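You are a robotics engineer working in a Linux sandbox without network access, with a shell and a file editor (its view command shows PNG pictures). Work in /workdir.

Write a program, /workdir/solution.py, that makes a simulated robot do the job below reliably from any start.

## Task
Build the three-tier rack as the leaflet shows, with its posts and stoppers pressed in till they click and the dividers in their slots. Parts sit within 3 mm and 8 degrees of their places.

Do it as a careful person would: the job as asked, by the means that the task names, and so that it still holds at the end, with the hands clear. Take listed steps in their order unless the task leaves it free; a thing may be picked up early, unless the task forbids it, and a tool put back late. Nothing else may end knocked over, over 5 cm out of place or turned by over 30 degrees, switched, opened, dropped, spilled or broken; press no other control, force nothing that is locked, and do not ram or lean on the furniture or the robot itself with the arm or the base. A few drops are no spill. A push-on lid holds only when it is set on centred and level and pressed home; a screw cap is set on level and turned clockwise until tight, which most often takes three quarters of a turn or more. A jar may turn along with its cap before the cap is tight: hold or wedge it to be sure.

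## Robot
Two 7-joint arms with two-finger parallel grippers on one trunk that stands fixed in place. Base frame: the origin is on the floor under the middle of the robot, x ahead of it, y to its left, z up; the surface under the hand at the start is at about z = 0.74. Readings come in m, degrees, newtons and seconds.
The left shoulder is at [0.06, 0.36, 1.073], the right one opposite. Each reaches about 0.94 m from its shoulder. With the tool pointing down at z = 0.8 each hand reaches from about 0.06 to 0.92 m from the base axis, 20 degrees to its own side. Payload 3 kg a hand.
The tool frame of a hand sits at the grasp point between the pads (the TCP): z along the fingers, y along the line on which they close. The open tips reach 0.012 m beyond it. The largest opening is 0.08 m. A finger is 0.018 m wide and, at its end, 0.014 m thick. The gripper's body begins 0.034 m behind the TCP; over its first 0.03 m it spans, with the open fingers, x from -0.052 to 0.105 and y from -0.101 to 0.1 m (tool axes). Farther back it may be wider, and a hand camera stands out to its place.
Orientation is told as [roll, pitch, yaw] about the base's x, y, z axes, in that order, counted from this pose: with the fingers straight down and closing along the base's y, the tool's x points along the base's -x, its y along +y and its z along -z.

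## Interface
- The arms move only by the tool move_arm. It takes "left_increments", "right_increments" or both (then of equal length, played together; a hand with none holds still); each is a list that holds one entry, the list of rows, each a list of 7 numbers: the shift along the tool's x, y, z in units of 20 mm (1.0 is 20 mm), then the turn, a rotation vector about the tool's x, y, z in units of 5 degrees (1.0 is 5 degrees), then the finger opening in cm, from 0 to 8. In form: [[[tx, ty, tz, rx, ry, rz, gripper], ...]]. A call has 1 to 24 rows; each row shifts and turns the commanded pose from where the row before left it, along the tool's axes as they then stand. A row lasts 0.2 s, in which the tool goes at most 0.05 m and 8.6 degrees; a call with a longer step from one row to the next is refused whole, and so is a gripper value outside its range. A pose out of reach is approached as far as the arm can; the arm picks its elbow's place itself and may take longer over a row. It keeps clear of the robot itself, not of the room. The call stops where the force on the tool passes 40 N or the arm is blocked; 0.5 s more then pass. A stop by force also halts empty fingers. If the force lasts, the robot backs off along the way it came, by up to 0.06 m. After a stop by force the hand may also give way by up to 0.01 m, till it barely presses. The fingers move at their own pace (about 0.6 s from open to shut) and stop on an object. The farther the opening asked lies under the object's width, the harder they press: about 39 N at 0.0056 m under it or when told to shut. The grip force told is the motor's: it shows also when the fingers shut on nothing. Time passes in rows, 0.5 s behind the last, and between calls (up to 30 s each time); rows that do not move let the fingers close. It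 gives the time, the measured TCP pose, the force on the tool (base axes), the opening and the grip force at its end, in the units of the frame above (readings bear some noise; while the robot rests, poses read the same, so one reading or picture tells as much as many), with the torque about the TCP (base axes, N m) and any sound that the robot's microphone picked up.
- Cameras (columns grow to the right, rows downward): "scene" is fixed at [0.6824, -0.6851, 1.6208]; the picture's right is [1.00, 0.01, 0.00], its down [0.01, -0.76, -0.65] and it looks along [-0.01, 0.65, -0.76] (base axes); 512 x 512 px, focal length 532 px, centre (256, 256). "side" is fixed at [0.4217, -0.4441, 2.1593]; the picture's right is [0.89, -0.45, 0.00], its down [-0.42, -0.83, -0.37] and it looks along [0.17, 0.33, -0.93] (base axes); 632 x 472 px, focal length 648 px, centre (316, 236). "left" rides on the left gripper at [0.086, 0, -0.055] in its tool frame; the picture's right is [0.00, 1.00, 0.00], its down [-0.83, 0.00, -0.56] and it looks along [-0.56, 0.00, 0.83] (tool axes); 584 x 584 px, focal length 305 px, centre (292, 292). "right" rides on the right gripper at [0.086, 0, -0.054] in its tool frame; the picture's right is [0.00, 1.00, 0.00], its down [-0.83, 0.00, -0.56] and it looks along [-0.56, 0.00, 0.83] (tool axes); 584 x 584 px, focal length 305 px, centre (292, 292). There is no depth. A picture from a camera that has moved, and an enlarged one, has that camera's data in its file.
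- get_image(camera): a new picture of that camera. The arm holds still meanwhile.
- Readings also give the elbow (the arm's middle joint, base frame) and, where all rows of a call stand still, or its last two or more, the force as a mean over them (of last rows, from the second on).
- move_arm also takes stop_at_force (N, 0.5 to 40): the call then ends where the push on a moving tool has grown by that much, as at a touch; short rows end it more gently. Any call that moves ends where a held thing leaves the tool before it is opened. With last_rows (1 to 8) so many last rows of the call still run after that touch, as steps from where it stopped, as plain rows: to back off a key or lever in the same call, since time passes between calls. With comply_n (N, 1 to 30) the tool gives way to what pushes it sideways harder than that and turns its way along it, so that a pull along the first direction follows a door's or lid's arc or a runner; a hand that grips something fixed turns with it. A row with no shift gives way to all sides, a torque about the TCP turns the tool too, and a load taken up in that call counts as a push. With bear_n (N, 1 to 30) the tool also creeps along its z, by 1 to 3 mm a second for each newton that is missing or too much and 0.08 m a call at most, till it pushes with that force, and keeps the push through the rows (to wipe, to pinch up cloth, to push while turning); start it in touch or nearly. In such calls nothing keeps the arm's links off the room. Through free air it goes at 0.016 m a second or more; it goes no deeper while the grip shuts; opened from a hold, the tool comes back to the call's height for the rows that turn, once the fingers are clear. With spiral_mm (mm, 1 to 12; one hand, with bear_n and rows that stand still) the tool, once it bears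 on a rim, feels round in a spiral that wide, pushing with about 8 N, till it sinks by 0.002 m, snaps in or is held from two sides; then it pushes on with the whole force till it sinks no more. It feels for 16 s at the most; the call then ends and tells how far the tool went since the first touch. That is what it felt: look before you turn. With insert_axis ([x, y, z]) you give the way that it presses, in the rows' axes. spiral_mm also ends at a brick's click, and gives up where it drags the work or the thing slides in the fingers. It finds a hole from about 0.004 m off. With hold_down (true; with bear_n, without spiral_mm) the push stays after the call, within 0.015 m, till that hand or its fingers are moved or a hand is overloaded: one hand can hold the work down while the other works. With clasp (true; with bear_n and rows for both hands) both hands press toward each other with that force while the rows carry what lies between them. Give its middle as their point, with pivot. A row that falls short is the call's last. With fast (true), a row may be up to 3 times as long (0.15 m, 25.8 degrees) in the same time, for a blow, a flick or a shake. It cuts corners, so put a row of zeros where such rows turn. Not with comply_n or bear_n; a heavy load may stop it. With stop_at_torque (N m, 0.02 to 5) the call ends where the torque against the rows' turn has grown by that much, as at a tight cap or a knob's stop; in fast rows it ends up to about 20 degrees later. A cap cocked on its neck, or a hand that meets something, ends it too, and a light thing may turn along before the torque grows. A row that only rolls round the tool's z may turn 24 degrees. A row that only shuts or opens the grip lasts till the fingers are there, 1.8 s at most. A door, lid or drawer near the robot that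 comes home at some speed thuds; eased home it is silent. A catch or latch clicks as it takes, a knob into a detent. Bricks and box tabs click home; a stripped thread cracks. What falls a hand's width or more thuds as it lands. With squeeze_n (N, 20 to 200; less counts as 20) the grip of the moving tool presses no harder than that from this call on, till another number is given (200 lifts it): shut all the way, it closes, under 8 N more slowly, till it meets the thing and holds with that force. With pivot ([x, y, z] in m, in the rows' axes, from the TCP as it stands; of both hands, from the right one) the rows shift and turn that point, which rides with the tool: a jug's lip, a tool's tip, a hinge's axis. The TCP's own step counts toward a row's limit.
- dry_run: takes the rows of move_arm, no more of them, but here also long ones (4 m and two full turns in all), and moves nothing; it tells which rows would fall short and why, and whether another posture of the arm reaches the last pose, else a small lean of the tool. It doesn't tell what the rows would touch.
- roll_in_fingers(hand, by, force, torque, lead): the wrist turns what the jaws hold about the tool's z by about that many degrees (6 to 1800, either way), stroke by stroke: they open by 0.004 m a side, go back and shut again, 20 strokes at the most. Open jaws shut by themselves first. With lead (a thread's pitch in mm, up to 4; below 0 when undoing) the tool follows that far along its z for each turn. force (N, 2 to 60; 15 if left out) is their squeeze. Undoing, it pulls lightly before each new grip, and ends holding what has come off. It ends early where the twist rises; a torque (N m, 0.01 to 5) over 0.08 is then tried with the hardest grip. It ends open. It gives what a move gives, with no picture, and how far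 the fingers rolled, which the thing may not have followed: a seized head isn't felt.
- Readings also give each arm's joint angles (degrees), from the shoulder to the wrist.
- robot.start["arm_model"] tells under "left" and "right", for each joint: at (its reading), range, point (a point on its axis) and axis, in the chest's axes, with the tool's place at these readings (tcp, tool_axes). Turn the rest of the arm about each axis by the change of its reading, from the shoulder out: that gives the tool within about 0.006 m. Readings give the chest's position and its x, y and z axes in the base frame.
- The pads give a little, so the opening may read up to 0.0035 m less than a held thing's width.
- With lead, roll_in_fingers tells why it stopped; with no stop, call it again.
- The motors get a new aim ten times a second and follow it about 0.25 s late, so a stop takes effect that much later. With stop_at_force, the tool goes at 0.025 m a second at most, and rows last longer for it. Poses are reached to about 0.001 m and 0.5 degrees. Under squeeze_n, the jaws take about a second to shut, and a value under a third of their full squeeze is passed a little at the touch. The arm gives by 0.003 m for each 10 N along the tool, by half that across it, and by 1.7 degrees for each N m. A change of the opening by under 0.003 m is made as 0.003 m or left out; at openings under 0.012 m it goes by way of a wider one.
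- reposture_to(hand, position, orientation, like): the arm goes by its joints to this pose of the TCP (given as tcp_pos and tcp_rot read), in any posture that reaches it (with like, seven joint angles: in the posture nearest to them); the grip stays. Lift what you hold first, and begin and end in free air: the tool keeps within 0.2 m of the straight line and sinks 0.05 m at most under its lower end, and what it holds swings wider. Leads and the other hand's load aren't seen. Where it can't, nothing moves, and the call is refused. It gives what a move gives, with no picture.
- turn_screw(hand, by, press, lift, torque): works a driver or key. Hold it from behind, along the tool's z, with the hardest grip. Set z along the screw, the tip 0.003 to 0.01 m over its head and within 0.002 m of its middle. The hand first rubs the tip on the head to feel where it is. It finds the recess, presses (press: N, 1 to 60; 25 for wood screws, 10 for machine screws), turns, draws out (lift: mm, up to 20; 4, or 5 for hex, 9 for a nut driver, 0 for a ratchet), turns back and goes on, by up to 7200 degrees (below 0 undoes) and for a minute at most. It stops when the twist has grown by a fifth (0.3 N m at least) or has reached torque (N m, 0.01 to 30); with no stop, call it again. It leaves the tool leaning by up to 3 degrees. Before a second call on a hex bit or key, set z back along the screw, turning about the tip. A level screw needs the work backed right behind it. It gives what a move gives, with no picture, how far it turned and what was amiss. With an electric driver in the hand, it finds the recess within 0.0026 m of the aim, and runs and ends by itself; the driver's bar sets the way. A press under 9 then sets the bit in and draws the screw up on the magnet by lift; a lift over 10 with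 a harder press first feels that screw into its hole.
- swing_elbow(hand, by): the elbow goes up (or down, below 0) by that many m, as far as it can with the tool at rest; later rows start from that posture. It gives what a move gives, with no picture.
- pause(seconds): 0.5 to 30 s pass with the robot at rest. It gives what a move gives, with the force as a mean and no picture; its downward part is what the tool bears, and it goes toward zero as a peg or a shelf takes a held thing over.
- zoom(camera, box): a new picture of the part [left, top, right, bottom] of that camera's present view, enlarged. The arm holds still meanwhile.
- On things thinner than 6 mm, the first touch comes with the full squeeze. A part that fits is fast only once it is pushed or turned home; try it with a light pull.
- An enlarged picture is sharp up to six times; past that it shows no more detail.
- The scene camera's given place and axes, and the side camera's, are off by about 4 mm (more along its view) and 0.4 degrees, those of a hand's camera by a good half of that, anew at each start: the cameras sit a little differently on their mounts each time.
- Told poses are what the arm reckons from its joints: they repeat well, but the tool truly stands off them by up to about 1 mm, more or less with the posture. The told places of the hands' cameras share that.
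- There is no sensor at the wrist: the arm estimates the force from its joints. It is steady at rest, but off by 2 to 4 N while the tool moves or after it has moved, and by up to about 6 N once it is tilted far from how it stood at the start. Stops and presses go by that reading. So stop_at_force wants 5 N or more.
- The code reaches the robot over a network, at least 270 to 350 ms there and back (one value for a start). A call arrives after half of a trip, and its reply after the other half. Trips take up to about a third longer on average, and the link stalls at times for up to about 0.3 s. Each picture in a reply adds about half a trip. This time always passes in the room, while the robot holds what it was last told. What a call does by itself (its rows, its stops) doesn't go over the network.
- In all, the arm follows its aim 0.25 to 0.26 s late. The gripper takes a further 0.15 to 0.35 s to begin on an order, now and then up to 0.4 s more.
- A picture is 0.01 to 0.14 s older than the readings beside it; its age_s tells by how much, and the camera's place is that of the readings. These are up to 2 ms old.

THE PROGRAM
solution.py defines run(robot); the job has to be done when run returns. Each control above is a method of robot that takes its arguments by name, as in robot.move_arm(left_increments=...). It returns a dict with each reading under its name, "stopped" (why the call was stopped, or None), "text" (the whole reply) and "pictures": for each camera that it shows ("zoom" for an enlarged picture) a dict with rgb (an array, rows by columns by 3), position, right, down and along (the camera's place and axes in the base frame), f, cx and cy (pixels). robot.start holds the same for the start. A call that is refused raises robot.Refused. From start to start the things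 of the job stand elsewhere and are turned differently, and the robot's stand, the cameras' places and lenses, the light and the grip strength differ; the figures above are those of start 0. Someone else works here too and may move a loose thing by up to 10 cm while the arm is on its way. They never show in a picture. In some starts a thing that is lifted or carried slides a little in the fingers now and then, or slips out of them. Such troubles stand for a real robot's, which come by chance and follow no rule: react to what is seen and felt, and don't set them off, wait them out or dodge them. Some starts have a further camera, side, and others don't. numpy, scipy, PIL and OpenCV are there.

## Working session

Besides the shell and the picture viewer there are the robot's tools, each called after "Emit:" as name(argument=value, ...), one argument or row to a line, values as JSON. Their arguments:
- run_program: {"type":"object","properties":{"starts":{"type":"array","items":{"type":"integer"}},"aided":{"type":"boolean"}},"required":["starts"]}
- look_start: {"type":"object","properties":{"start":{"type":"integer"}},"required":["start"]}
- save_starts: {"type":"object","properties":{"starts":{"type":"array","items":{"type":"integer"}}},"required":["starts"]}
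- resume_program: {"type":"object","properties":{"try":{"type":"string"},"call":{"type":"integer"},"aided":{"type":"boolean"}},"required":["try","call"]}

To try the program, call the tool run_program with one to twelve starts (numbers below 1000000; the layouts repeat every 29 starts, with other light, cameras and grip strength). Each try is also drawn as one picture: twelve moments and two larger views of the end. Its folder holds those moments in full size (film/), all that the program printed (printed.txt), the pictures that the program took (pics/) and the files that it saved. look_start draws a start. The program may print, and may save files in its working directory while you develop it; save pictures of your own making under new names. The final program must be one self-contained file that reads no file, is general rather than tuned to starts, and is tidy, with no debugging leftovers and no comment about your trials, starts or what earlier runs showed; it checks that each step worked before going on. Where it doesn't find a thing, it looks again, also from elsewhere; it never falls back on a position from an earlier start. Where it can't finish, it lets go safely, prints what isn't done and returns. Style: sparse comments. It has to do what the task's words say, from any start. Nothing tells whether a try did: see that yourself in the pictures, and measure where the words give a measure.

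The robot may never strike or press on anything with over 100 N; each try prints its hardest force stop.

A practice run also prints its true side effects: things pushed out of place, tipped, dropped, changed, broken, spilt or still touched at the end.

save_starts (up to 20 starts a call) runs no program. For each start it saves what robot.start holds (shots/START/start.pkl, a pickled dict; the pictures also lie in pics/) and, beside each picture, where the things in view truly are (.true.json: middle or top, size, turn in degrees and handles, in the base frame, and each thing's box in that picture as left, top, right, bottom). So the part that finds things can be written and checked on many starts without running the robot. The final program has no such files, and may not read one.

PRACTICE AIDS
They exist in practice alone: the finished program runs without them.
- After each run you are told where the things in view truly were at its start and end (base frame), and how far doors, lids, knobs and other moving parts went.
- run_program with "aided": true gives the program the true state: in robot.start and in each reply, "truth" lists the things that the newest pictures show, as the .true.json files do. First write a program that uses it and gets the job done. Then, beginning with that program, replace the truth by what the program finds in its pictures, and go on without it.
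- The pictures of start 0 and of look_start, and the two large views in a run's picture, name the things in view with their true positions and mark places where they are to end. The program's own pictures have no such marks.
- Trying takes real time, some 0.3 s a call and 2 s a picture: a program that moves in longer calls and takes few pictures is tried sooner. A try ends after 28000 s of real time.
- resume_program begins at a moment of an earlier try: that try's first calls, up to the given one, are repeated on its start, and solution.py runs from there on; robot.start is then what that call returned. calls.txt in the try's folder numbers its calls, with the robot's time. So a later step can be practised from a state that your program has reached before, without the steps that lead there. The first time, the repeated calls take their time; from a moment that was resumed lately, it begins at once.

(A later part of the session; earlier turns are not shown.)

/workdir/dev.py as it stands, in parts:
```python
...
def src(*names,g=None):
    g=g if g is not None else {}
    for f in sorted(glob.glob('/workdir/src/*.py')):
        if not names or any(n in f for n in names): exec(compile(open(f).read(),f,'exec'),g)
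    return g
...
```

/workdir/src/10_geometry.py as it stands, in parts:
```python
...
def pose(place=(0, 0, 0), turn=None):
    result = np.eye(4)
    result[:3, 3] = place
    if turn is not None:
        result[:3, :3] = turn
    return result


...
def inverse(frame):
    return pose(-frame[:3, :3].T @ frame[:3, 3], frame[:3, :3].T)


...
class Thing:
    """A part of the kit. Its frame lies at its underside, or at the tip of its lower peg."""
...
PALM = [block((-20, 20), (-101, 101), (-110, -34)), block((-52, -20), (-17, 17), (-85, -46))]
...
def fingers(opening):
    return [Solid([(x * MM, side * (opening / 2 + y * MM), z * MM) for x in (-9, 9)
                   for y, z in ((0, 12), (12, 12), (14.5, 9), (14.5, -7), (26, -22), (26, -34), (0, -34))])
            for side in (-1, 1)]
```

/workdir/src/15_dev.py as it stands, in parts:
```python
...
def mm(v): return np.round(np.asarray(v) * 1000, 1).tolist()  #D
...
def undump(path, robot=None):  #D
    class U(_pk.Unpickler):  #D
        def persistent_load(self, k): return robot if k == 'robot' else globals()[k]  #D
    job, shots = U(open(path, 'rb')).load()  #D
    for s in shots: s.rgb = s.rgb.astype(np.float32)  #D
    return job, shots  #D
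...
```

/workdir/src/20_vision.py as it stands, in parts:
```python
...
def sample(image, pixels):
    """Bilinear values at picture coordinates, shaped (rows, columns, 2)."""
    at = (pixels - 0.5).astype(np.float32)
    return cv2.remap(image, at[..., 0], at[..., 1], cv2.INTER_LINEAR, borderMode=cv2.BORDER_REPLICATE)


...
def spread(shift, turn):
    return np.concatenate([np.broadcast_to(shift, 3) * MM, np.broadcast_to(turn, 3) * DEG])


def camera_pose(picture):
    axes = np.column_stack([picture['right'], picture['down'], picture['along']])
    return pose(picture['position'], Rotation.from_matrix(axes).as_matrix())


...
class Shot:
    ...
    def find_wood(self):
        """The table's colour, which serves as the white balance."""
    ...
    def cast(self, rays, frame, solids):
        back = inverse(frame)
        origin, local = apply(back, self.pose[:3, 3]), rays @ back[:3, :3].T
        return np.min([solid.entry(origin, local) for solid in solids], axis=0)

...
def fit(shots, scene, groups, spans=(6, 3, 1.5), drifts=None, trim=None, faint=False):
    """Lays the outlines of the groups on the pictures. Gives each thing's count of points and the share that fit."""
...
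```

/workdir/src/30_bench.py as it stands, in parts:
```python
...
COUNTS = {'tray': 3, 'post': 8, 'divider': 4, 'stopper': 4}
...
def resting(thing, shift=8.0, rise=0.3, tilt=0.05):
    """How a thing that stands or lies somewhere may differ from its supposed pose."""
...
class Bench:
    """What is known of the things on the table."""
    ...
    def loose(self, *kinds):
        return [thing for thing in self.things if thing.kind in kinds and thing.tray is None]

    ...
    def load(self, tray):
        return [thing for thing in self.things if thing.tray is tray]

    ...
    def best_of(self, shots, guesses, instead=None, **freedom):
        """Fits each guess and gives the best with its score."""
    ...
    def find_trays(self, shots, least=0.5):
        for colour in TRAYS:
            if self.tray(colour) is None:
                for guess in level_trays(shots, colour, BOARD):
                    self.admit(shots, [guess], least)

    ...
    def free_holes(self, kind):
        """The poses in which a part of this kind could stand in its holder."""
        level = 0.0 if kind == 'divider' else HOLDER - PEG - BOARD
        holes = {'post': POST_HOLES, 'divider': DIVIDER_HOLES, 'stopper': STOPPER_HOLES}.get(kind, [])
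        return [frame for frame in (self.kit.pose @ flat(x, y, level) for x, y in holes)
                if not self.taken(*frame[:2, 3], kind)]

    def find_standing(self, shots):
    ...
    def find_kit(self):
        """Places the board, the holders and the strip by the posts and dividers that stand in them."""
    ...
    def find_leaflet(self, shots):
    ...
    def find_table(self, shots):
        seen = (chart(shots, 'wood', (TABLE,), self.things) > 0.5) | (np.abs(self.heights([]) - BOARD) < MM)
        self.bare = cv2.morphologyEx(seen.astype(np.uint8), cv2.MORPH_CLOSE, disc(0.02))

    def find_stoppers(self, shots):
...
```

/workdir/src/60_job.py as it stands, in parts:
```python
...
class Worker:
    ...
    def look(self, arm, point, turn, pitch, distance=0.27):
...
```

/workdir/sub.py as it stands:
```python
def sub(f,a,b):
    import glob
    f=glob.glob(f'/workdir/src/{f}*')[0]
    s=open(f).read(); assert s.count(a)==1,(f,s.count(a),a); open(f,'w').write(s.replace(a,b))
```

```bash
cd /workdir && cat > e2.py <<'EOF'
from sub import sub
sub('20', '''class Eye:
    """A hand camera's mounting error and colour cast."""

    def __init__(self):
        self.trim = np.eye(4)
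        self.woods = []
''', '''def chroma(rgb):
    red, green, blue = np.moveaxis(np.log(rgb + 4), -1, 0)
    return red - green, blue - green, rgb[..., 1]


class Eye:
    """A hand camera's mounting error and colour cast."""

    def __init__(self, picture):
        self.trim = np.eye(4)
        # The hand's white body at the foot of the picture gives a first idea of how the table will look.
        u, v, light = chroma(np.median(picture['rgb'][-12:], axis=(0, 1)))
        self.woods = [(u + 0.18, v - 0.3, 0.55 * light)]
''')
sub('20', '''    @staticmethod
    def chroma(rgb):
        red, green, blue = np.moveaxis(np.log(rgb + 4), -1, 0)
        return red - green, blue - green, rgb[..., 1]

''', '')
sub('20', '''        u, v, light = self.chroma(self.rgb[::4, ::4])
        wood = (u > 0.03) & (u < 0.38) & (v < -0.15) & (v > -0.6) & (light > 35) & (light < 215)
        if wood.mean() > 0.04:
            self.eye.woods.append([np.median(channel[wood]) for channel in (u, v, light)])
        if not self.eye.woods:
            return np.array([0.19, -0.32, 100.0])
''', '''        u, v, light = chroma(self.rgb[::4, ::4])
        usual = np.median(self.eye.woods, axis=0) + (0.03, -0.075, 0)
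        wood = (np.abs(u - usual[0]) < 0.175) & (np.abs(v - usual[1]) < 0.225) & (light > 35) & (light < 215)
        if wood.mean() > 0.04:
            self.eye.woods.append([np.median(channel[wood]) for channel in (u, v, light)])
''')
sub('20', "u, v, light = self.chroma(self.rgb)", "u, v, light = chroma(self.rgb)")
sub('40', """        self.eye = Eye()
        self.lens = start['pictures'][side]
""", """        self.lens = start['pictures'][side]
        self.eye = Eye(self.lens)
""")
EOF
python3 e2.py; grep -n 'chroma\|wood=\|Shot(' src/* | cut -c1-160; sed -n 140,280p src/20_vision.py
cat > t_survey.py <<'EOF'
import sys
from dev import *
G=src(); globals().update(G)
G['note']=lambda *a: None
def survey(d,gain=(1,1,1)):
    def ld(f):
        p=load(f); p['rgb']=np.clip(p['rgb']*np.array(gain),0,255).astype(np.uint8); return p
    job,_=undump(sorted(glob.glob(d+'/job*.pkl')+glob.glob(d+'/trouble*.pkl'))[0])
    eyes={s:Eye(ld(f'{d}/pics/000_{s}.png')) for s in('left','right')}; shots=[]
    for f in [f for f in sorted(glob.glob(d+'/pics/???_*.png')) if '/000_' not in f][:9]:
        arm=job.left if 'left' in f else job.right; p=ld(f); T=camera_pose(p)@inverse(arm.mount)
        shots.append(Shot(p,eyes[arm.side],[(T,fingers(0.08)+PALM)]))
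    b=Bench(); b.find_trays(shots[:2],0.15)
    drifts={s:spread(.5,.04) for s in shots}
    fit(shots,b.scene,[resting(t) for t in b.things],(8,4,2),drifts,spread(2.5,.25))
    b.find_standing(shots); b.find_kit()
    if b.kit:
        fit(shots,b.scene,[resting(t) for t in b.things],(4,2),drifts,spread(2.5,.25))
        b.find_leaflet(shots); b.find_table(shots); b.find_stoppers(shots)
    print(d,gain,{k:len(b.loose(k)) for k in COUNTS},bool(b.leaflet),int(b.bare.sum()),[np.round([e.woods[0],e.woods[1]],2).tolist() for e in eyes.values()],flush=True)
if __name__=='__main__':
    gains=eval(sys.argv[1])
    for d in sys.argv[2:]:
        for g in gains: survey(d,g)
EOF
time python3 t_survey.py '[(1,1,1)]' runs/048_start24[12] runs/048_start238
```

```text
src/20_vision.py:29:def chroma(rgb):
src/20_vision.py:40:        u, v, light = chroma(np.median(picture['rgb'][-12:], axis=(0, 1)))
src/20_vision.py:45:    def __init__(self, picture, eye, hands, wood=None):
src/20_vision.py:74:        u, v, light = chroma(self.rgb[::4, ::4])
src/20_vision.py:84:            u, v, light = chroma(self.rgb)
src/20_vision.py:195:            u, v, light = self.chroma(sample(self.rgb, line))
src/40_arm.py:253:        return Shot(picture, self.eye, [(self.tool, fingers(self.width) + PALM),
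        """Points on the thing's silhouette that should show, with their pixels and outward normals."""
        points, normals = [], []
        for solid in thing.solids:
            corners = apply(thing.pose, solid.points)
            pixels, depth = self.project(corners)
            if depth.min() < 0.02 or (pixels.max(0) < 0).any() or (pixels.min(0) > self.size).any():
                continue
            a = cv2.convexHull(pixels.astype(np.float32), returnPoints=False).ravel()
            b = np.roll(a, -1)
            run = pixels[b] - pixels[a]
            length = np.linalg.norm(run, axis=1)
            ends = np.cumsum(length)
            stops = np.arange(1.0, ends[-1], max(3.0, 1.5 * MM * self.f / depth.mean()))
            side = np.searchsorted(ends, stops)
            part = (1 - (ends[side] - stops) / length[side])[:, None]
            normal = unit(run[side])[:, ::-1] * (1, -1)
            outward = np.sign(((pixels[a[side]] - pixels[a].mean(0)) * normal).sum(1))
            points.append(corners[a[side]] * (1 - part) + corners[b[side]] * part)
            normals.append(normal * outward[:, None])
        if not points:
            return np.zeros((0, 3)), np.zeros((0, 2)), np.zeros((0, 2))
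        points, normals = np.vstack(points), np.vstack(normals)
        pixels, depth = self.project(points)
        keep = self.within(pixels, 6)
        points, normals, pixels, depth = points[keep], normals[keep], pixels[keep], depth[keep]
        outside = self.rays(pixels + normals * np.maximum(2, MM * self.f / depth)[:, None])
        direct = self.rays(pixels)
        distance = np.linalg.norm(points - self.pose[:3, 3], axis=1)
        clear = np.ones(len(points), bool)
        for other in scene:
            hit = self.cast(outside, other.pose, other.solids)
            blends = other is thing or (other.colour == thing.colour and not faint)
            clear &= np.isinf(hit) if blends else hit > distance + 4 * MM * (other.colour == thing.colour)
            if other is not thing:
                clear &= self.cast(direct, other.pose, other.solids) > distance - MM
        for frame, solids in self.hands:
            clear &= np.isinf(self.cast(outside, frame, solids)) & (self.cast(direct, frame, solids) > distance)
        return points[clear], pixels[clear], normals[clear]

    def edges(self, thing, scene, span, faint=False):
        """How far the seen edge lies outside the expected one in m, and how that changes as each point moves."""
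        faint = faint and thing.colour == 'white'
        points, pixels, normals = self.outline(thing, scene, faint)
        if not len(points):
            return points, points, np.zeros(0), np.zeros(0)
        local = apply(inverse(self.pose), points)
        grain = local[:, 2] / self.f
        step = np.maximum(span / grain, 2.5) / 10
        ticks = np.arange(-16, 17)
        line = pixels[:, None] + normals[:, None] * (step[:, None] * ticks)[..., None]
        total = np.cumsum(sample(self.likeness(thing.colour), line), axis=1)
        at = np.arange(6, 27)
        inside = (total[:, at - 1] - total[:, at - 5]) / 4
        drop = inside - (total[:, at + 6] - total[:, at]) / 6
        if faint:
            u, v, light = self.chroma(sample(self.rgb, line))
            tone = np.cumsum(np.dstack([3 * u, 3 * v, np.log(light + 4)]), axis=1)
            jump = np.linalg.norm(tone[:, at - 1] - tone[:, at - 4] - tone[:, at + 3] + tone[:, at], axis=2) / 3
            drop = np.maximum(drop, 0.7 * ramp(inside, 0.2, 0.6) * jump / (jump + 0.2))
        best = np.argmax(drop * (1 - 0.002 * ticks[at] ** 2), axis=1)
        found = (drop[np.arange(len(best)), best] > 0.3) & (best > 0) & (best < 20)
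        offset = ticks[at][best] * step

        fine = np.maximum(0.5, step / 2)[:, None] * np.arange(-6, 7)
        line = pixels[:, None] + normals[:, None] * (offset[:, None] + fine)[..., None]
        change = np.diff(sample(self.rgb, line) ** 1.5, axis=1)
        way = unit(change[:, 2:-2].sum(1))
        slope = (change * way[:, None]).sum(2)
        slope = np.maximum(slope - 0.4 * slope[:, 2:-2].max(1, keepdims=True), 0) + 1e-6
        offset = offset + (slope * (fine[:, 1:] + fine[:, :-1]) / 2).sum(1) / slope.sum(1)

        across = np.column_stack([normals, -(normals * local[:, :2]).sum(1) / local[:, 2]]) @ self.pose[:3, :3].T
        return points, across, np.where(found, offset * grain, np.nan), grain


class Loose:
    """Things that a fit may move as one, about a frame and within a prior spread."""

    def __init__(self, things, frame, sigma):
        self.things, self.frame, self.sigma = things, frame, sigma


def fit(shots, scene, groups, spans=(6, 3, 1.5), drifts=None, trim=None, faint=False):
    """Lays the outlines of the groups on the pictures. Gives each thing's count of points and the share that fit."""
    drifts = drifts or {}
    eyes = list({id(shot.eye): shot.eye for shot in shots}.values()) if trim is not None else []
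    owners = [*groups, *drifts, *eyes]
    column = {id(owner): 6 * k for k, owner in enumerate(owners)}
    sigma = np.concatenate([group.sigma for group in groups] + list(drifts.values()) + [trim] * len(eyes))
    sigma = np.maximum(sigma, 1e-7)
    total = np.zeros(len(sigma))

    def lever(points, across, frame):
        return np.hstack([across @ frame[:3, :3], np.cross(points - frame[:3, 3], across) @ frame[:3, :3]])

    for span in spans:
        blocks, tally = [], {thing: [0, 0] for group in groups for thing in group.things}
        for shot, group in itertools.product(shots, groups):
            for thing in group.things:
                points, across, offset, grain = shot.edges(thing, scene, span * MM, faint)
                tally[thing][0] += len(offset)
                found = np.isfinite(offset)
                if found.sum() < 4:
                    continue
                points, across = points[found], across[found]
                rows = np.zeros((len(points), len(sigma)))
                rows[:, column[id(group)]:][:, :6] = lever(points, across, group.frame)
                for owner in (shot, shot.eye):
                    if id(owner) in column:
                        rows[:, column[id(owner)]:][:, :6] = -lever(points, across, shot.pose)
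                noise = np.hypot(0.12 * MM, 0.35 * grain[found])
                blocks.append((thing, rows * sigma, offset[found], noise, min(1.0, 25 / len(points))))
        if not blocks:
            break
        rows, offset, noise = (np.concatenate([entry[k] for entry in blocks]) for k in (1, 2, 3))
        share = np.concatenate([np.full(len(entry[2]), entry[4]) for entry in blocks])
        move = np.zeros(len(sigma))
        for width in (0.6, 0.3, 0.15, 0.08):
            scale = np.maximum(width * span * MM, 2 * noise)
            weight = share / noise ** 2 / (1 + ((offset - rows @ move) / scale) ** 2) ** 2
            move = np.linalg.solve(rows.T @ (rows * weight[:, None]) + np.eye(len(sigma)),
                                   rows.T @ (offset * weight) - total)
        total += move
        for thing, rows, offset, noise, _ in blocks:
            tally[thing][1] += int((np.abs(offset - rows @ move) < 0.3 * MM + 2 * noise).sum())
        for owner, twist in zip(owners, (move * sigma).reshape(-1, 6)):
            if isinstance(owner, Loose):
                motion = nudge(owner.frame, twist)
                owner.frame = pose(apply(motion, owner.frame[:3, 3]), owner.frame[:3, :3])
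                for thing in owner.things:
                    thing.pose = motion @ thing.pose
            elif isinstance(owner, Shot):
                owner.drift = owner.drift @ nudge(np.eye(4), twist)
            else:
                owner.trim = owner.trim @ nudge(np.eye(4), twist)
    return {thing: (seen, good / max(seen, 1)) for thing, (seen, good) in tally.items()}
runs/048_start241 (1, 1, 1) {'tray': 3, 'post': 8, 'divider': 4, 'stopper': 4} True 157617 [[[0.18, -0.3, 140.25], [0.14, -0.3, 115.42]], [[-0.02, -0.22, 94.05], [-0.08, -0.19, 116.26]]]
runs/048_start242 (1, 1, 1) {'tray': 3, 'post': 8, 'divider': 3, 'stopper': 4} True 147973 [[[0.09, -0.26, 103.95], [0.08, -0.23, 92.67]], [[0.17, -0.29, 107.8], [0.15, -0.27, 112.5]]]
runs/048_start238 (1, 1, 1) {'tray': 3, 'post': 8, 'divider': 4, 'stopper': 4} True 149628 [[[0.21, -0.32, 97.9], [0.19, -0.31, 91.38]], [[0.28, -0.37, 105.6], [0.25, -0.37, 106.41]]]
real	0m24.658s
user	0m26.437s
sys	0m0.392s
```

```bash
cd /workdir && cat > e2.py <<'EOF'
from sub import sub
sub('20', "self.chroma(sample(", "chroma(sample(")
sub('20', "def __init__(self, picture, eye, hands, wood=None):", "def __init__(self, picture, eye, hands):")
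sub('20', "self.find_wood() if wood is None else wood", "self.find_wood()")
EOF
python3 e2.py; grep -h '^bench' runs/04*_start*/log.txt | cut -c1-62 | sort | uniq -c; grep -v '^      t' runs/048_start242/log.txt | sed -n '1p;9,22p' | cut -c1-160
G='[(.72,1,1.12),(1.3,1,.85),(1,1,1.3),(1,1,.72),(.85,1.1,.85),(1.12,.87,1.12),(.6,.6,.6),(1.4,1.4,1.4)]'
(python3 t_survey.py "$G" runs/048_start24[034] > /tmp/a.txt 2>&1 &  python3 t_survey.py "$G" runs/048_start239 runs/045_start21[25] > /tmp/b.txt 2>&1; wait); cut -c9-200 /tmp/a.txt /tmp/b.txt | sed "s/'tray': //; s/'post': //; s/'divider': //; s/'stopper': //"
```

```text
      3 bench {'tray': 3, 'post': 7, 'divider': 4, 'stopper': 4} kit [
      1 bench {'tray': 3, 'post': 8, 'divider': 3, 'stopper': 4} kit [
      2 bench {'tray': 3, 'post': 8, 'divider': 4, 'stopper': 3} kit [
     40 bench {'tray': 3, 'post': 8, 'divider': 4, 'stopper': 4} kit [
bench {'tray': 3, 'post': 8, 'divider': 3, 'stopper': 4} kit [ 0.6026 -0.0402] leaflet [0.9422 0.0146] doubts 3
search [1.01  0.222] {'tray': 0, 'post': 0, 'divider': 1, 'stopper': 0}
   stray divider 31 [0.9857 0.1124 0.8073] [12.0, 24.0, 20.0] 0.01 [0.9879 0.1123 0.8078] lean 1
   picture v001_search
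search [0.9879 0.1123] {'tray': 0, 'post': 0, 'divider': 1, 'stopper': 0}
   stray divider 33 [0.9853 0.1115 0.8072] [12.0, 20.0, 20.0] 0.03 [1.0066 0.1106 0.802 ] lean 91
   picture v002_search
search [ 0.944 -0.2  ] {'tray': 0, 'post': 0, 'divider': 1, 'stopper': 0}
   stray divider 598 [ 0.639  -0.231   0.7756] [124.0, 16.0, 36.0] 0.87 [ 0.6372 -0.2316  0.7685] lean 2
   stray divider 25 [0.9858 0.1098 0.8057] [12.0, 20.0, 16.0] 0.03 [1.0035 0.1044 0.7997] lean 92
   picture v003_search
   found yellow divider [ 0.6372 -0.2316  0.7685] lean 2
site 2.44 [] 2.31 [ 0.7151 -0.0421]
relay stopper 274 [2.1, 2.1, 2.2, 2.2, 2.2, 2.2, 2.5, 2.7] 7.2
pick white stopper at [ 0.571  -0.0425  0.7593] right cost 7.25 (0.5653 -0.0372 0.7658 7.2 0.0 0.0)
_start240 (0.72, 1, 1.12) {3, 8, 4, 4} True 143705 [[[-0.16, -0.23, 99.0], [-0.16, -0.24, 98.75]], [[-0.14, -0.23, 111.1], [-0.15, -0.26, 115.42]]]
_start240 (1.3, 1, 0.85) {3, 8, 4, 4} True 143645 [[[0.42, -0.5, 99.0], [0.41, -0.5, 98.87]], [[0.41, -0.5, 111.1], [0.43, -0.52, 116.02]]]
_start240 (1, 1, 1.3) {3, 8, 4, 4} True 143669 [[[0.16, -0.08, 99.0], [0.16, -0.1, 98.61]], [[0.18, -0.08, 111.1], [0.17, -0.11, 115.32]]]
_start240 (1, 1, 0.72) {3, 8, 4, 4} True 143662 [[[0.16, -0.66, 99.0], [0.16, -0.66, 98.93]], [[0.18, -0.67, 111.1], [0.17, -0.68, 116.05]]]
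_start240 (0.85, 1.1, 0.85) {3, 8, 4, 4} True 143649 [[[-0.09, -0.59, 108.9], [-0.09, -0.59, 108.31]], [[-0.07, -0.6, 122.1], [-0.08, -0.61, 127.09]]]
_start240 (1.12, 0.87, 1.12) {3, 8, 4, 4} True 143648 [[[0.41, -0.09, 85.8], [0.41, -0.1, 85.71]], [[0.44, -0.09, 96.25], [0.42, -0.12, 100.55]]]
_start240 (0.6, 0.6, 0.6) {3, 8, 4, 4} True 143729 [[[0.16, -0.34, 59.4], [0.16, -0.33, 59.54]], [[0.18, -0.34, 66.55], [0.17, -0.35, 70.02]]]
_start240 (1.4, 1.4, 1.4) {3, 8, 4, 4} True 143650 [[[0.16, -0.33, 138.05], [0.16, -0.35, 137.53]], [[0.18, -0.3, 140.25], [0.17, -0.36, 157.45]]]
_start243 (0.72, 1, 1.12) {3, 8, 4, 4} True 144052 [[[-0.2, -0.19, 88.55], [-0.11, -0.23, 108.91]], [[-0.11, -0.26, 135.3], [-0.11, -0.25, 124.42]]]
_start243 (1.3, 1, 0.85) {3, 8, 4, 4} True 145934 [[[0.38, -0.46, 88.55], [0.46, -0.49, 109.14]], [[0.22, -0.52, 135.3], [0.41, -0.47, 145.57]]]
_start243 (1, 1, 1.3) {3, 8, 4, 4} True 153452 [[[0.12, -0.04, 88.55], [0.21, -0.09, 108.74]], [[0.22, -0.26, 135.3], [0.27, -0.15, 117.41]]]
_start243 (1, 1, 0.72) {3, 8, 4, 4} True 144037 [[[0.12, -0.62, 88.55], [0.21, -0.65, 109.56]], [[0.22, -0.68, 135.3], [0.21, -0.67, 124.73]]]
_start243 (0.85, 1.1, 0.85) {3, 8, 4, 4} True 144071 [[[-0.13, -0.55, 97.35], [-0.04, -0.58, 119.41]], [[0.02, -0.55, 140.25], [-0.04, -0.6, 133.71]]]
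_start243 (1.12, 0.87, 1.12) {3, 8, 4, 4} True 143428 [[[0.37, -0.05, 77.0], [0.46, -0.1, 95.01]], [[0.35, -0.13, 117.7], [0.44, -0.1, 109.95]]]
_start243 (0.6, 0.6, 0.6) {3, 8, 4, 4} True 142756 [[[0.13, -0.29, 52.8], [0.21, -0.33, 66.0]], [[0.22, -0.35, 80.85], [0.21, -0.34, 75.01]]]
_start243 (1.4, 1.4, 1.4) {3, 8, 4, 4} True 144160 [[[0.12, -0.3, 123.75], [0.21, -0.33, 148.37]], [[0.18, -0.3, 140.25], [0.21, -0.35, 166.3]]]
_start244 (0.72, 1, 1.12) {3, 8, 4, 4} True 169489 [[[-0.14, -0.24, 76.45], [-0.14, -0.22, 90.55]], [[-0.13, -0.24, 118.25], [-0.15, -0.22, 121.82]]]
_start244 (1.3, 1, 0.85) {3, 7, 4, 4} True 167653 [[[0.44, -0.5, 76.45], [0.43, -0.48, 90.62]], [[0.35, -0.51, 118.25], [0.43, -0.48, 122.03]]]
_start244 (1, 1, 1.3) {3, 8, 4, 4} True 169917 [[[0.19, -0.09, 76.45], [0.18, -0.08, 90.54]], [[0.2, -0.13, 118.25], [0.17, -0.08, 122.14]]]
_start244 (1, 1, 0.72) {3, 7, 4, 4} True 168230 [[[0.19, -0.67, 76.45], [0.18, -0.63, 90.72]], [[0.2, -0.67, 118.25], [0.17, -0.64, 122.09]]]
_start244 (0.85, 1.1, 0.85) {3, 7, 4, 4} True 168858 [[[-0.06, -0.59, 83.6], [-0.07, -0.57, 99.39]], [[-0.05, -0.6, 129.8], [-0.08, -0.57, 133.93]]]
_start244 (1.12, 0.87, 1.12) {3, 7, 4, 4} True 168722 [[[0.43, -0.1, 66.0], [0.43, -0.08, 78.59]], [[0.45, -0.1, 102.85], [0.42, -0.08, 105.77]]]
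_start244 (0.6, 0.6, 0.6) {3, 7, 4, 4} True 168867 [[[0.19, -0.35, 45.65], [0.18, -0.31, 54.84]], [[0.19, -0.35, 70.95], [0.17, -0.32, 73.06]]]
_start244 (1.4, 1.4, 1.4) {3, 7, 4, 4} True 168694 [[[0.19, -0.34, 106.7], [0.18, -0.33, 125.94]], [[0.18, -0.3, 140.25], [0.18, -0.33, 162.87]]]
_start239 (0.72, 1, 1.12) {3, 8, 4, 4} True 148511 [[[-0.15, -0.17, 95.15], [-0.17, -0.2, 108.94]], [[-0.15, -0.15, 113.85], [-0.17, -0.17, 128.53]]]
_start239 (1.3, 1, 0.85) {3, 8, 4, 4} True 148389 [[[0.42, -0.45, 95.15], [0.41, -0.46, 109.3]], [[0.38, -0.43, 113.85], [0.4, -0.44, 128.75]]]
_start239 (1, 1, 1.3) {3, 8, 4, 4} True 148506 [[[0.17, -0.03, 95.15], [0.16, -0.05, 108.91]], [[0.18, -0.1, 113.85], [0.15, -0.03, 129.26]]]
_start239 (1, 1, 0.72) {3, 8, 4, 4} True 148398 [[[0.17, -0.61, 95.15], [0.16, -0.62, 109.52]], [[0.18, -0.59, 113.85], [0.15, -0.59, 128.86]]]
_start239 (0.85, 1.1, 0.85) {3, 8, 4, 4} True 148450 [[[-0.08, -0.54, 104.5], [-0.09, -0.55, 119.77]], [[-0.08, -0.52, 124.85], [-0.1, -0.52, 141.1]]]
_start239 (1.12, 0.87, 1.12) {3, 8, 4, 4} True 148404 [[[0.42, -0.03, 82.5], [0.4, -0.06, 94.64]], [[0.42, -0.02, 99.0], [0.4, -0.03, 111.75]]]
_start239 (0.6, 0.6, 0.6) {3, 8, 4, 4} True 148555 [[[0.17, -0.28, 56.65], [0.15, -0.29, 65.91]], [[0.17, -0.26, 68.2], [0.15, -0.27, 77.07]]]
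_start239 (1.4, 1.4, 1.4) {3, 8, 4, 4} True 148250 [[[0.17, -0.28, 133.1], [0.16, -0.3, 151.61]], [[0.18, -0.3, 140.25], [0.16, -0.28, 173.2]]]
_start212 (0.72, 1, 1.12) {3, 7, 4, 4} True 157920 [[[-0.14, -0.18, 73.15], [-0.14, -0.2, 100.74]], [[-0.16, -0.27, 135.85], [-0.2, -0.21, 129.28]]]
_start212 (1.3, 1, 0.85) {3, 7, 4, 4} True 158564 [[[0.43, -0.46, 73.15], [0.43, -0.46, 101.15]], [[0.21, -0.46, 135.85], [0.36, -0.46, 135.77]]]
_start212 (1, 1, 1.3) {3, 7, 4, 4} True 157516 [[[0.18, -0.04, 73.15], [0.18, -0.06, 100.66]], [[0.16, -0.27, 135.85], [0.19, -0.14, 108.23]]]
_start212 (1, 1, 0.72) {3, 7, 4, 4} True 158163 [[[0.18, -0.61, 73.15], [0.18, -0.62, 101.28]], [[0.16, -0.63, 135.85], [0.12, -0.63, 128.85]]]
_start212 (0.85, 1.1, 0.85) {3, 7, 4, 4} True 158424 [[[-0.07, -0.55, 80.3], [-0.07, -0.55, 110.98]], [[-0.03, -0.5, 140.25], [-0.13, -0.56, 138.73]]]
_start212 (1.12, 0.87, 1.12) {3, 7, 4, 4} True 158093 [[[0.42, -0.04, 63.25], [0.42, -0.06, 87.63]], [[0.35, -0.13, 117.7], [0.37, -0.07, 112.16]]]
_start212 (0.6, 0.6, 0.6) {3, 7, 4, 4} True 158214 [[[0.18, -0.29, 43.45], [0.17, -0.3, 61.15]], [[0.16, -0.31, 81.4], [0.12, -0.3, 77.15]]]
_start212 (1.4, 1.4, 1.4) {3, 7, 4, 4} True 158280 [[[0.18, -0.29, 102.3], [0.18, -0.31, 140.57]], [[0.18, -0.3, 140.25], [0.13, -0.32, 171.49]]]
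_start215 (0.72, 1, 1.12) {3, 7, 4, 4} True 162667 [[[-0.11, -0.25, 92.4], [-0.13, -0.23, 84.06]], [[-0.06, -0.28, 114.95], [-0.08, -0.26, 102.29]]]
_start215 (1.3, 1, 0.85) {3, 8, 4, 3} True 161845 [[[0.47, -0.52, 92.4], [0.44, -0.49, 84.15]], [[0.38, -0.55, 114.95], [0.49, -0.52, 103.32]]]
_start215 (1, 1, 1.3) {3, 7, 4, 4} True 162045 [[[0.21, -0.11, 92.4], [0.19, -0.09, 83.96]], [[0.27, -0.13, 114.95], [0.24, -0.12, 102.21]]]
_start215 (1, 1, 0.72) {3, 8, 4, 4} True 161548 [[[0.21, -0.69, 92.4], [0.19, -0.64, 84.19]], [[0.27, -0.71, 114.95], [0.24, -0.68, 102.6]]]
_start215 (0.85, 1.1, 0.85) {3, 7, 4, 4} True 161639 [[[-0.04, -0.61, 101.2], [-0.06, -0.57, 92.1]], [[0.02, -0.64, 125.95], [-0.01, -0.61, 112.41]]]
_start215 (1.12, 0.87, 1.12) {3, 7, 4, 3} True 161244 [[[0.46, -0.12, 80.3], [0.43, -0.09, 72.87]], [[0.52, -0.14, 99.55], [0.48, -0.12, 88.72]]]
_start215 (0.6, 0.6, 0.6) {3, 8, 4, 4} True 161755 [[[0.22, -0.36, 55.0], [0.18, -0.32, 51.5]], [[0.27, -0.39, 68.75], [0.23, -0.36, 62.31]]]
_start215 (1.4, 1.4, 1.4) {3, 7, 4, 4} True 162254 [[[0.21, -0.36, 129.25], [0.19, -0.33, 116.77]], [[0.18, -0.3, 140.25], [0.24, -0.36, 139.58]]]
```

```bash
cd /workdir && sed -i 's/^if __name__/    return b,shots\nif __name__/' t_survey.py && cat > t_s2.py <<'EOF'
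from t_survey import *
for d,g in (('runs/048_start242',(1,1,1)),('runs/045_start212',(1,1,1)),('runs/045_start215',(1,1,1.3)),('runs/048_start244',(.6,.6,.6))):
    b,shots=survey(d,g)
    for kind,colour in (('post','white'),('divider','yellow')):
        for hole in b.free_holes(kind):
            t,s=b.best_of(shots,[Thing(kind,colour,hole)]); print(kind,hole[:3,3],round(s,2),mm(t.pose[:3,3]-hole[:3,3]))
    print([round(b.best_of(shots,[Thing(t.kind,t.colour,t.pose)],t)[1],2) for t in b.loose('post','divider')])
EOF
python3 t_s2.py | cut -c1-150
```

```text
runs/048_start242 (1, 1, 1) {'tray': 3, 'post': 8, 'divider': 3, 'stopper': 4} True 147973 [[[0.09, -0.26, 103.95], [0.08, -0.23, 92.67]], [[0.17, -0.
divider [ 0.6364 -0.2308  0.749 ] 0.9 [0.0, 0.0, -0.3]
[0.9, 0.92, 0.94, 0.95, 0.92, 0.93, 0.9, 0.91, 0.95, 0.91, 0.92]
runs/045_start212 (1, 1, 1) {'tray': 3, 'post': 7, 'divider': 4, 'stopper': 4} True 158210 [[[0.18, -0.29, 73.15], [0.18, -0.3, 101.06]], [[0.16, -0.3
post [0.589  0.3655 0.7505] 0.89 [0.1, -0.1, -0.0]
[0.91, 0.93, 0.94, 0.95, 0.93, 0.91, 0.93, 0.85, 0.84, 0.91, 0.85]
runs/045_start215 (1, 1, 1.3) {'tray': 3, 'post': 7, 'divider': 4, 'stopper': 4} True 162045 [[[0.21, -0.11, 92.4], [0.19, -0.09, 83.96]], [[0.27, -0.
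post [0.59   0.3549 0.7505] 0.88 [0.1, -0.1, 0.0]
[0.91, 0.95, 0.96, 0.9, 0.93, 0.93, 0.95, 0.89, 0.89, 0.8, 0.91]
runs/048_start244 (0.6, 0.6, 0.6) {'tray': 3, 'post': 7, 'divider': 4, 'stopper': 4} True 168867 [[[0.19, -0.35, 45.65], [0.18, -0.31, 54.84]], [[0.19
post [0.5904 0.3545 0.7505] 0.85 [0.1, -0.0, 0.2]
[0.94, 0.92, 0.95, 0.87, 0.95, 0.94, 0.86, 0.96, 0.81, 0.9, 0.91]
```

```bash
cd /workdir && grep -v '^      t' runs/048_start238/log.txt | grep -A30 -B6 'SPOIL' | tail -42 | cut -c1-220; ls runs/048_start238/trouble*; grep -h 'passed its limit' -B2 runs/048_start24[02]/log.txt | cut -c1-260
```

```text
   confirm white post 0.85 moved [0.1, -0.1, -0.0] lean 0 turn 0.0
   confirm white post 0.90 moved [0.2, -0.0, 0.1] lean 0 turn -0.0
   confirm white post 0.92 moved [0.0, -0.1, 0.0] lean 0 turn -0.0
   confirm white post 0.89 moved [-0.1, -0.0, 0.1] lean 0 turn 0.0
--
STEP divider teal [ 0.7292 -0.0713  0.9632]
pick yellow divider at [ 0.626  -0.3344  0.7683] right cost 0.24 (0.6260 -0.3344 0.7803 0.6 -0.0 -0.0)
   confirm yellow divider 0.95 moved [0.6, -0.1, 0.1] lean 0 turn -0.0
   picture v046_at_divider
   grip (0.6266 -0.3345 0.7804 0.6 -0.0 -0.0) 0.020 cost 0.26
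   aim (0.7293 -0.0713 0.9950 1.1 -0.0 0.0) 0.2
SPOIL yellow divider
TROUBLE the yellow divider slipped out 
search [ 0.72   -0.0985] {'tray': 0, 'post': 0, 'divider': 1, 'stopper': 0}
   rack moved [0.5, -0.1, 0.0, -0.0, -0.0, 0.0]
   confirm white stopper 0.79 moved [0.6, -0.0, 0.2] lean 74 turn 4.1
   stray divider 1719 [ 0.6615 -0.1698  0.788 ] [76.0, 44.0, 108.0] 0.76 [ 0.6914 -0.1671  0.7622] lean 62
   stray divider 60 [ 0.7331 -0.1515  0.7835] [36.0, 8.0, 80.0] 0.55 [ 0.6924 -0.1662  0.7505] lean 80
   picture v047_search
   found yellow divider [ 0.6914 -0.1671  0.7622] lean 62
give room yellow divider None
work free yellow divider 24 [(7.0, [144.9, -38.8]), (7.5, [106.3, -28.5]), (8.3, [67.6, -18.1]), (8.3, [14.1, -14.1]), (8.3, [26.0, -15.0]), (8.3, [-14.1, -14.1]), (8.4, [17.3, -10.0]), (8.5, [43.5, -11.6])]
   drag left (0.6569 -0.1745 0.7828 -165.0 0.0 38.0) [-14.1, -14.1, 0.0]
search [ 0.6775 -0.1811] {'tray': 0, 'post': 0, 'divider': 1, 'stopper': 0}
   confirm white stopper 0.93 moved [-0.4, 0.1, -0.3] lean 87 turn -3.6
   stray divider 2660 [ 0.6858 -0.1694  0.769 ] [124.0, 60.0, 68.0] 0.87 [ 0.692  -0.1651  0.7509] lean 95
   picture v048_search
   found yellow divider [ 0.692  -0.1651  0.7509] lean 90
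give room yellow divider None
work free yellow divider 19 [(5.9, [144.9, -38.8]), (6.5, [106.3, -28.5]), (7.2, [14.1, -14.1]), (7.3, [67.6, -18.1]), (7.3, [26.0, -15.0]), (7.4, [17.3, -10.0]), (7.5, [43.5, -11.6]), (7.6, [29.0, -7.8])]
STEP divider teal [ 0.7292 -0.0709  0.9632]
pick yellow divider at [ 0.6266 -0.3865  0.7687] right cost 1.04 (0.6266 -0.3865 0.7807 0.4 -0.0 -0.0)
   confirm yellow divider 0.91 moved [-0.1, 0.2, -0.1] lean 0 turn 0.3
   picture v049_at_divider
   grip (0.6265 -0.3863 0.7806 0.8 -0.0 -0.0) 0.020 cost 1.06
   aim (0.7292 -0.0709 0.9956 1.1 0.0 0.0) 0.2
   watch 272 cost 2.21 (0.7277 0.1267 1.1341 -90.0 0.0 -36.0)
   inspect [('yellow divider', 271, 0.97), ('teal tray', 694, 0.97)] held [0.0, -0.0, -1.1, -0.1, 0.1, 0.0] tier [-0.8, 0.2, -0.0, -0.0, -0.0, -0.1] drift [-0.0, 0.4, -0.0, 0.1, -0.1, -0.0] [-0.3, 0.1, -0.3, -0.1, 0.0, -
   picture v050_insp_divider
   down to 0.5 mm, aside [0.9, 0.1]
   seated yellow divider 287 0.98 [0.2, 0.0, 1.1, 0.4, 0.1, -0.3]
   picture v051_done_divider
runs/048_start238/trouble0282.pkl
runs/048_start238/trouble0587.pkl
runs/048_start238/trouble0896.pkl
runs/048_start238/trouble1013.pkl
runs/048_start238/trouble1051.pkl
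runs/048_start238/trouble1093.pkl
      t85 l (0.7069 0.1301 0.7963 -20.1 -1.1 20.7) err [-0.7, 0.8, 0.7] [-0.1, -0.1, -0.2] F [-0.8, 2.2, -0.5] w 0.0322 q [22, 59, -4, 65, 4, 77, -3]   
      t86 l (0.7085 0.1290 0.7889 -19.7 -1.1 20.7) err [0.9, -0.3, 0.3] [0.3, -0.1, -0.2] F [-1.5, 1.8, -1.6] w 0.0322 q [22, 60, -4, 64, 4, 77, -2]   
      t88 l (0.7101 0.1297 0.7781 -19.7 -1.1 20.6) err [2.5, 0.4, 10.5] [0.3, -0.1, -0.3] F [-0.6, -1.4, -1.5] w 0.0 q [22, 61, -4, 63, 4, 76, -2] {'stop_at_force': 7} stopped in row 7 (left hand): the force on the tool passed its limit at 40 N (the readings a
--
      t1247 r (0.7765 0.0520 1.0192 178.4 -1.5 57.1) err [-0.8, 0.2, 17.4] [0.1, -0.0, -0.9] F [-1.1, -1.5, 5.4] w 0.0205 q [40, 40, -12, 82, -70, 22, -86] {'stop_at_force': 24} stopped in row 16 (right hand): the force on the tool changed by as much as was as
      t1252 r (0.7766 0.0522 1.0183 178.5 -1.7 56.6) err [0.1, 0.2, 21.1] [0.1, -0.2, -0.5] F [-0.5, -1.5, 6.0] w 0.0205 q [39, 40, -11, 82, -69, 22, -86] {'stop_at_force': 30} stopped in row 19 (right hand): the force on the tool changed by as much as was ask
      t1257 r (0.7773 0.0533 1.0159 178.9 -1.3 55.2) err [0.7, 1.1, 22.6] [0.4, 0.4, -1.4] F [-0.1, 0.1, 5.9] w 0.0207 q [38, 40, -10, 82, -67, 22, -90] {'stop_at_force': 35} stopped in row 21 (right hand): the force on the tool passed its limit at 41 N (the r
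```

View /workdir/runs/048_start238/film.png

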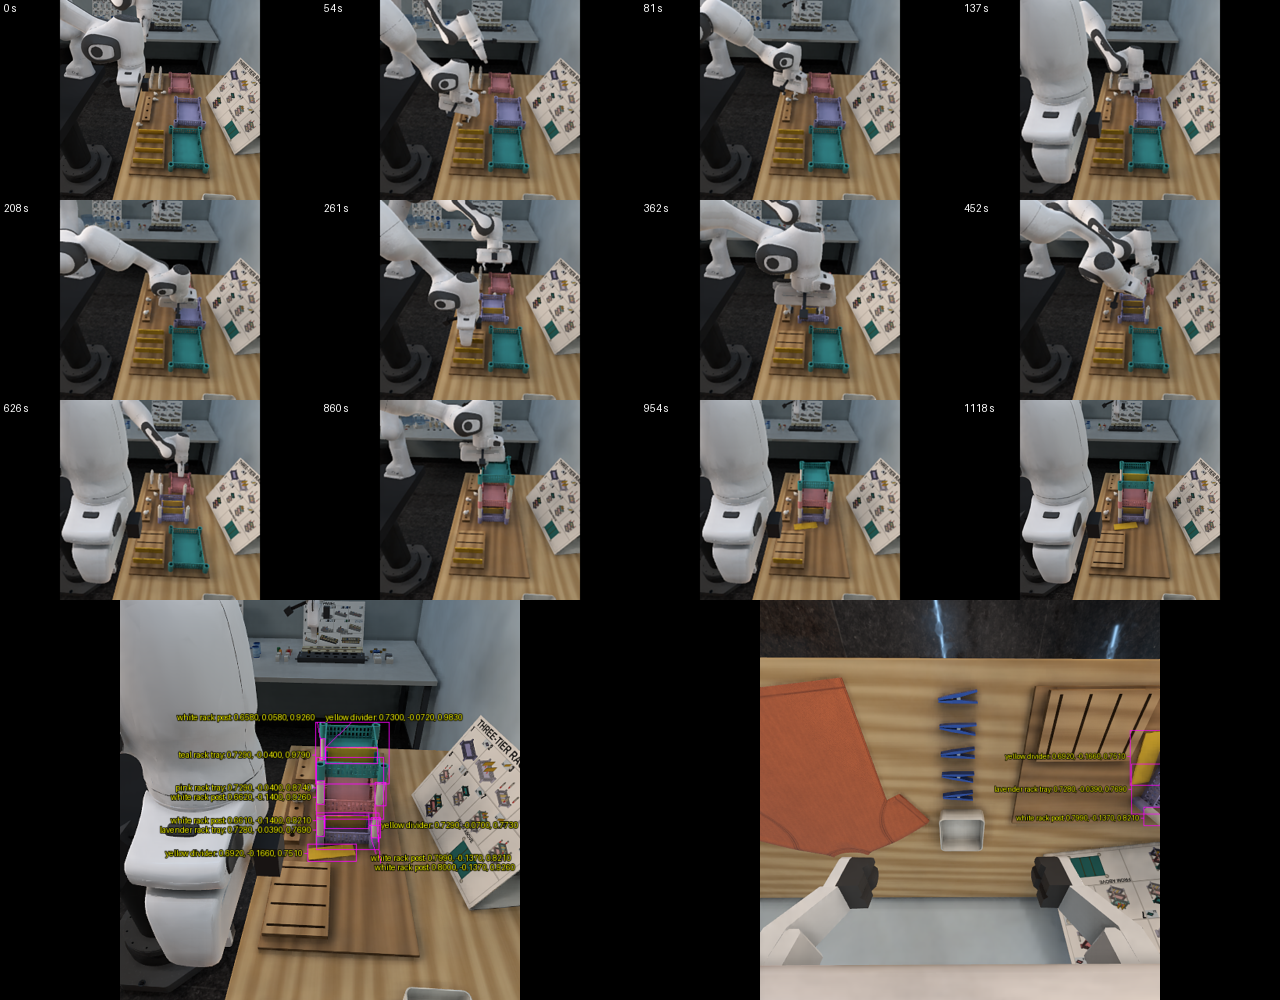

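```bash
cd /workdir && wc -l src/* && cat build.sh mode.sh && grep -n "def survey" -A45 src/60_job*
```

```text
   163 src/10_geometry.py
    68 src/15_dev.py
   275 src/20_vision.py
   431 src/30_bench.py
   332 src/40_arm.py
   314 src/50_planning.py
   905 src/60_job.py
  2488 total
#!/bin/sh
# build.sh [final]
cd /workdir
if [ "$1" = final ]; then cat src/*.py | grep -v '  #D$' | sed 's/^\( *\)#F /\1/' > solution.py; else cat src/*.py > solution.py; fi
python3 -c "import ast;ast.parse(open('solution.py').read())" && wc -l solution.py
#!/bin/sh
sed -i '$d' /workdir/src/15_dev.py; echo "DROPS, SEED, RESUME = $1  #D" >> /workdir/src/15_dev.py; /workdir/build.sh
85:    def survey(self):
86-        if RESUME and self.bench.things: return  #D
87-        bench = self.bench = Bench()
88-        shots = []
89-        for x, y in ((0.56, 0.23), (0.66, 0.34), (0.5, 0.14)):
90-            for arm in self.arms:
91-                self.travel(arm, np.array([x, arm.sign * y - 0.03, 1.1, 0, 0, 0]))
92-                shots.append(arm.shot())
93-            bench.find_trays(shots, 0.15)
94-            if not bench.missing('tray'):
95-                break
96-        else:
97-            raise Trouble('a tray is not to be seen')
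98-        trays = sorted(bench.things, key=lambda tray: -tray.middle[1])
99-        for arm, tray in ((self.left, trays[0]), (self.right, trays[2])):
100-            shots += [self.look(arm, tray.middle - (0.04, 0, 0), *view) for view in VIEWS]
101-        shots.append(self.look(self.right, trays[1].middle, 170, 25, 0.33))
102-        drifts = {shot: spread(0.5, 0.04) for shot in shots}
103-        fit(shots, bench.scene, [resting(thing) for thing in bench.things], (8, 4, 2), drifts, spread(2.5, 0.25))
104-        bench.find_standing(shots)
105-        bench.find_kit()
106-        if bench.kit is None:
107-            raise Trouble('the posts and dividers are not to be seen')
108-        fit(shots, bench.scene, [resting(thing) for thing in bench.things], (4, 2), drifts, spread(2.5, 0.25))
109-        bench.find_leaflet(shots)
110-        bench.find_table(shots)
111-        bench.find_stoppers(shots)
112-        note_bench(bench)  #D
113-        self.search(bench.doubts)
114-
115-    def search(self, spots):
116-        """Looks round these spots, and then over the whole table, till every part is found."""
117-        bench, shots, visited = self.bench, [], []
118-        spots = list(spots) + [apply(bench.kit.pose, (x, y, 0))[:2] for x in (0.06, 0.24) for y in (0.25, -0.25)]
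119-        most = len(spots) + 4
120-        while spots and len(visited) < most and any(bench.missing(kind) for kind in COUNTS):
121-            spot = spots.pop(0)
122-            if all(np.linalg.norm(np.subtract(spot, other)) > 0.06 for other in visited):
123-                note('search', np.array(spot), {kind: bench.missing(kind) for kind in COUNTS})  #D
124-                visited.append(spot)
125-                shots += self.look_round(*spot)
126-                dump(f'search{_LOG["pic"]:03d}_{len(visited)}', self, shots[-3:])  #D
127-                known = list(bench.things)  #D
128-                bench.find_missing(shots, spot)
129-                note_picture('search', shots[-3:], [t for t in bench.things if t not in known], bench.scene)  #D
130-                for t in bench.things: note('   found', t, t.middle, 'lean', round(lean(t.pose))) if t not in known else None  #D
```

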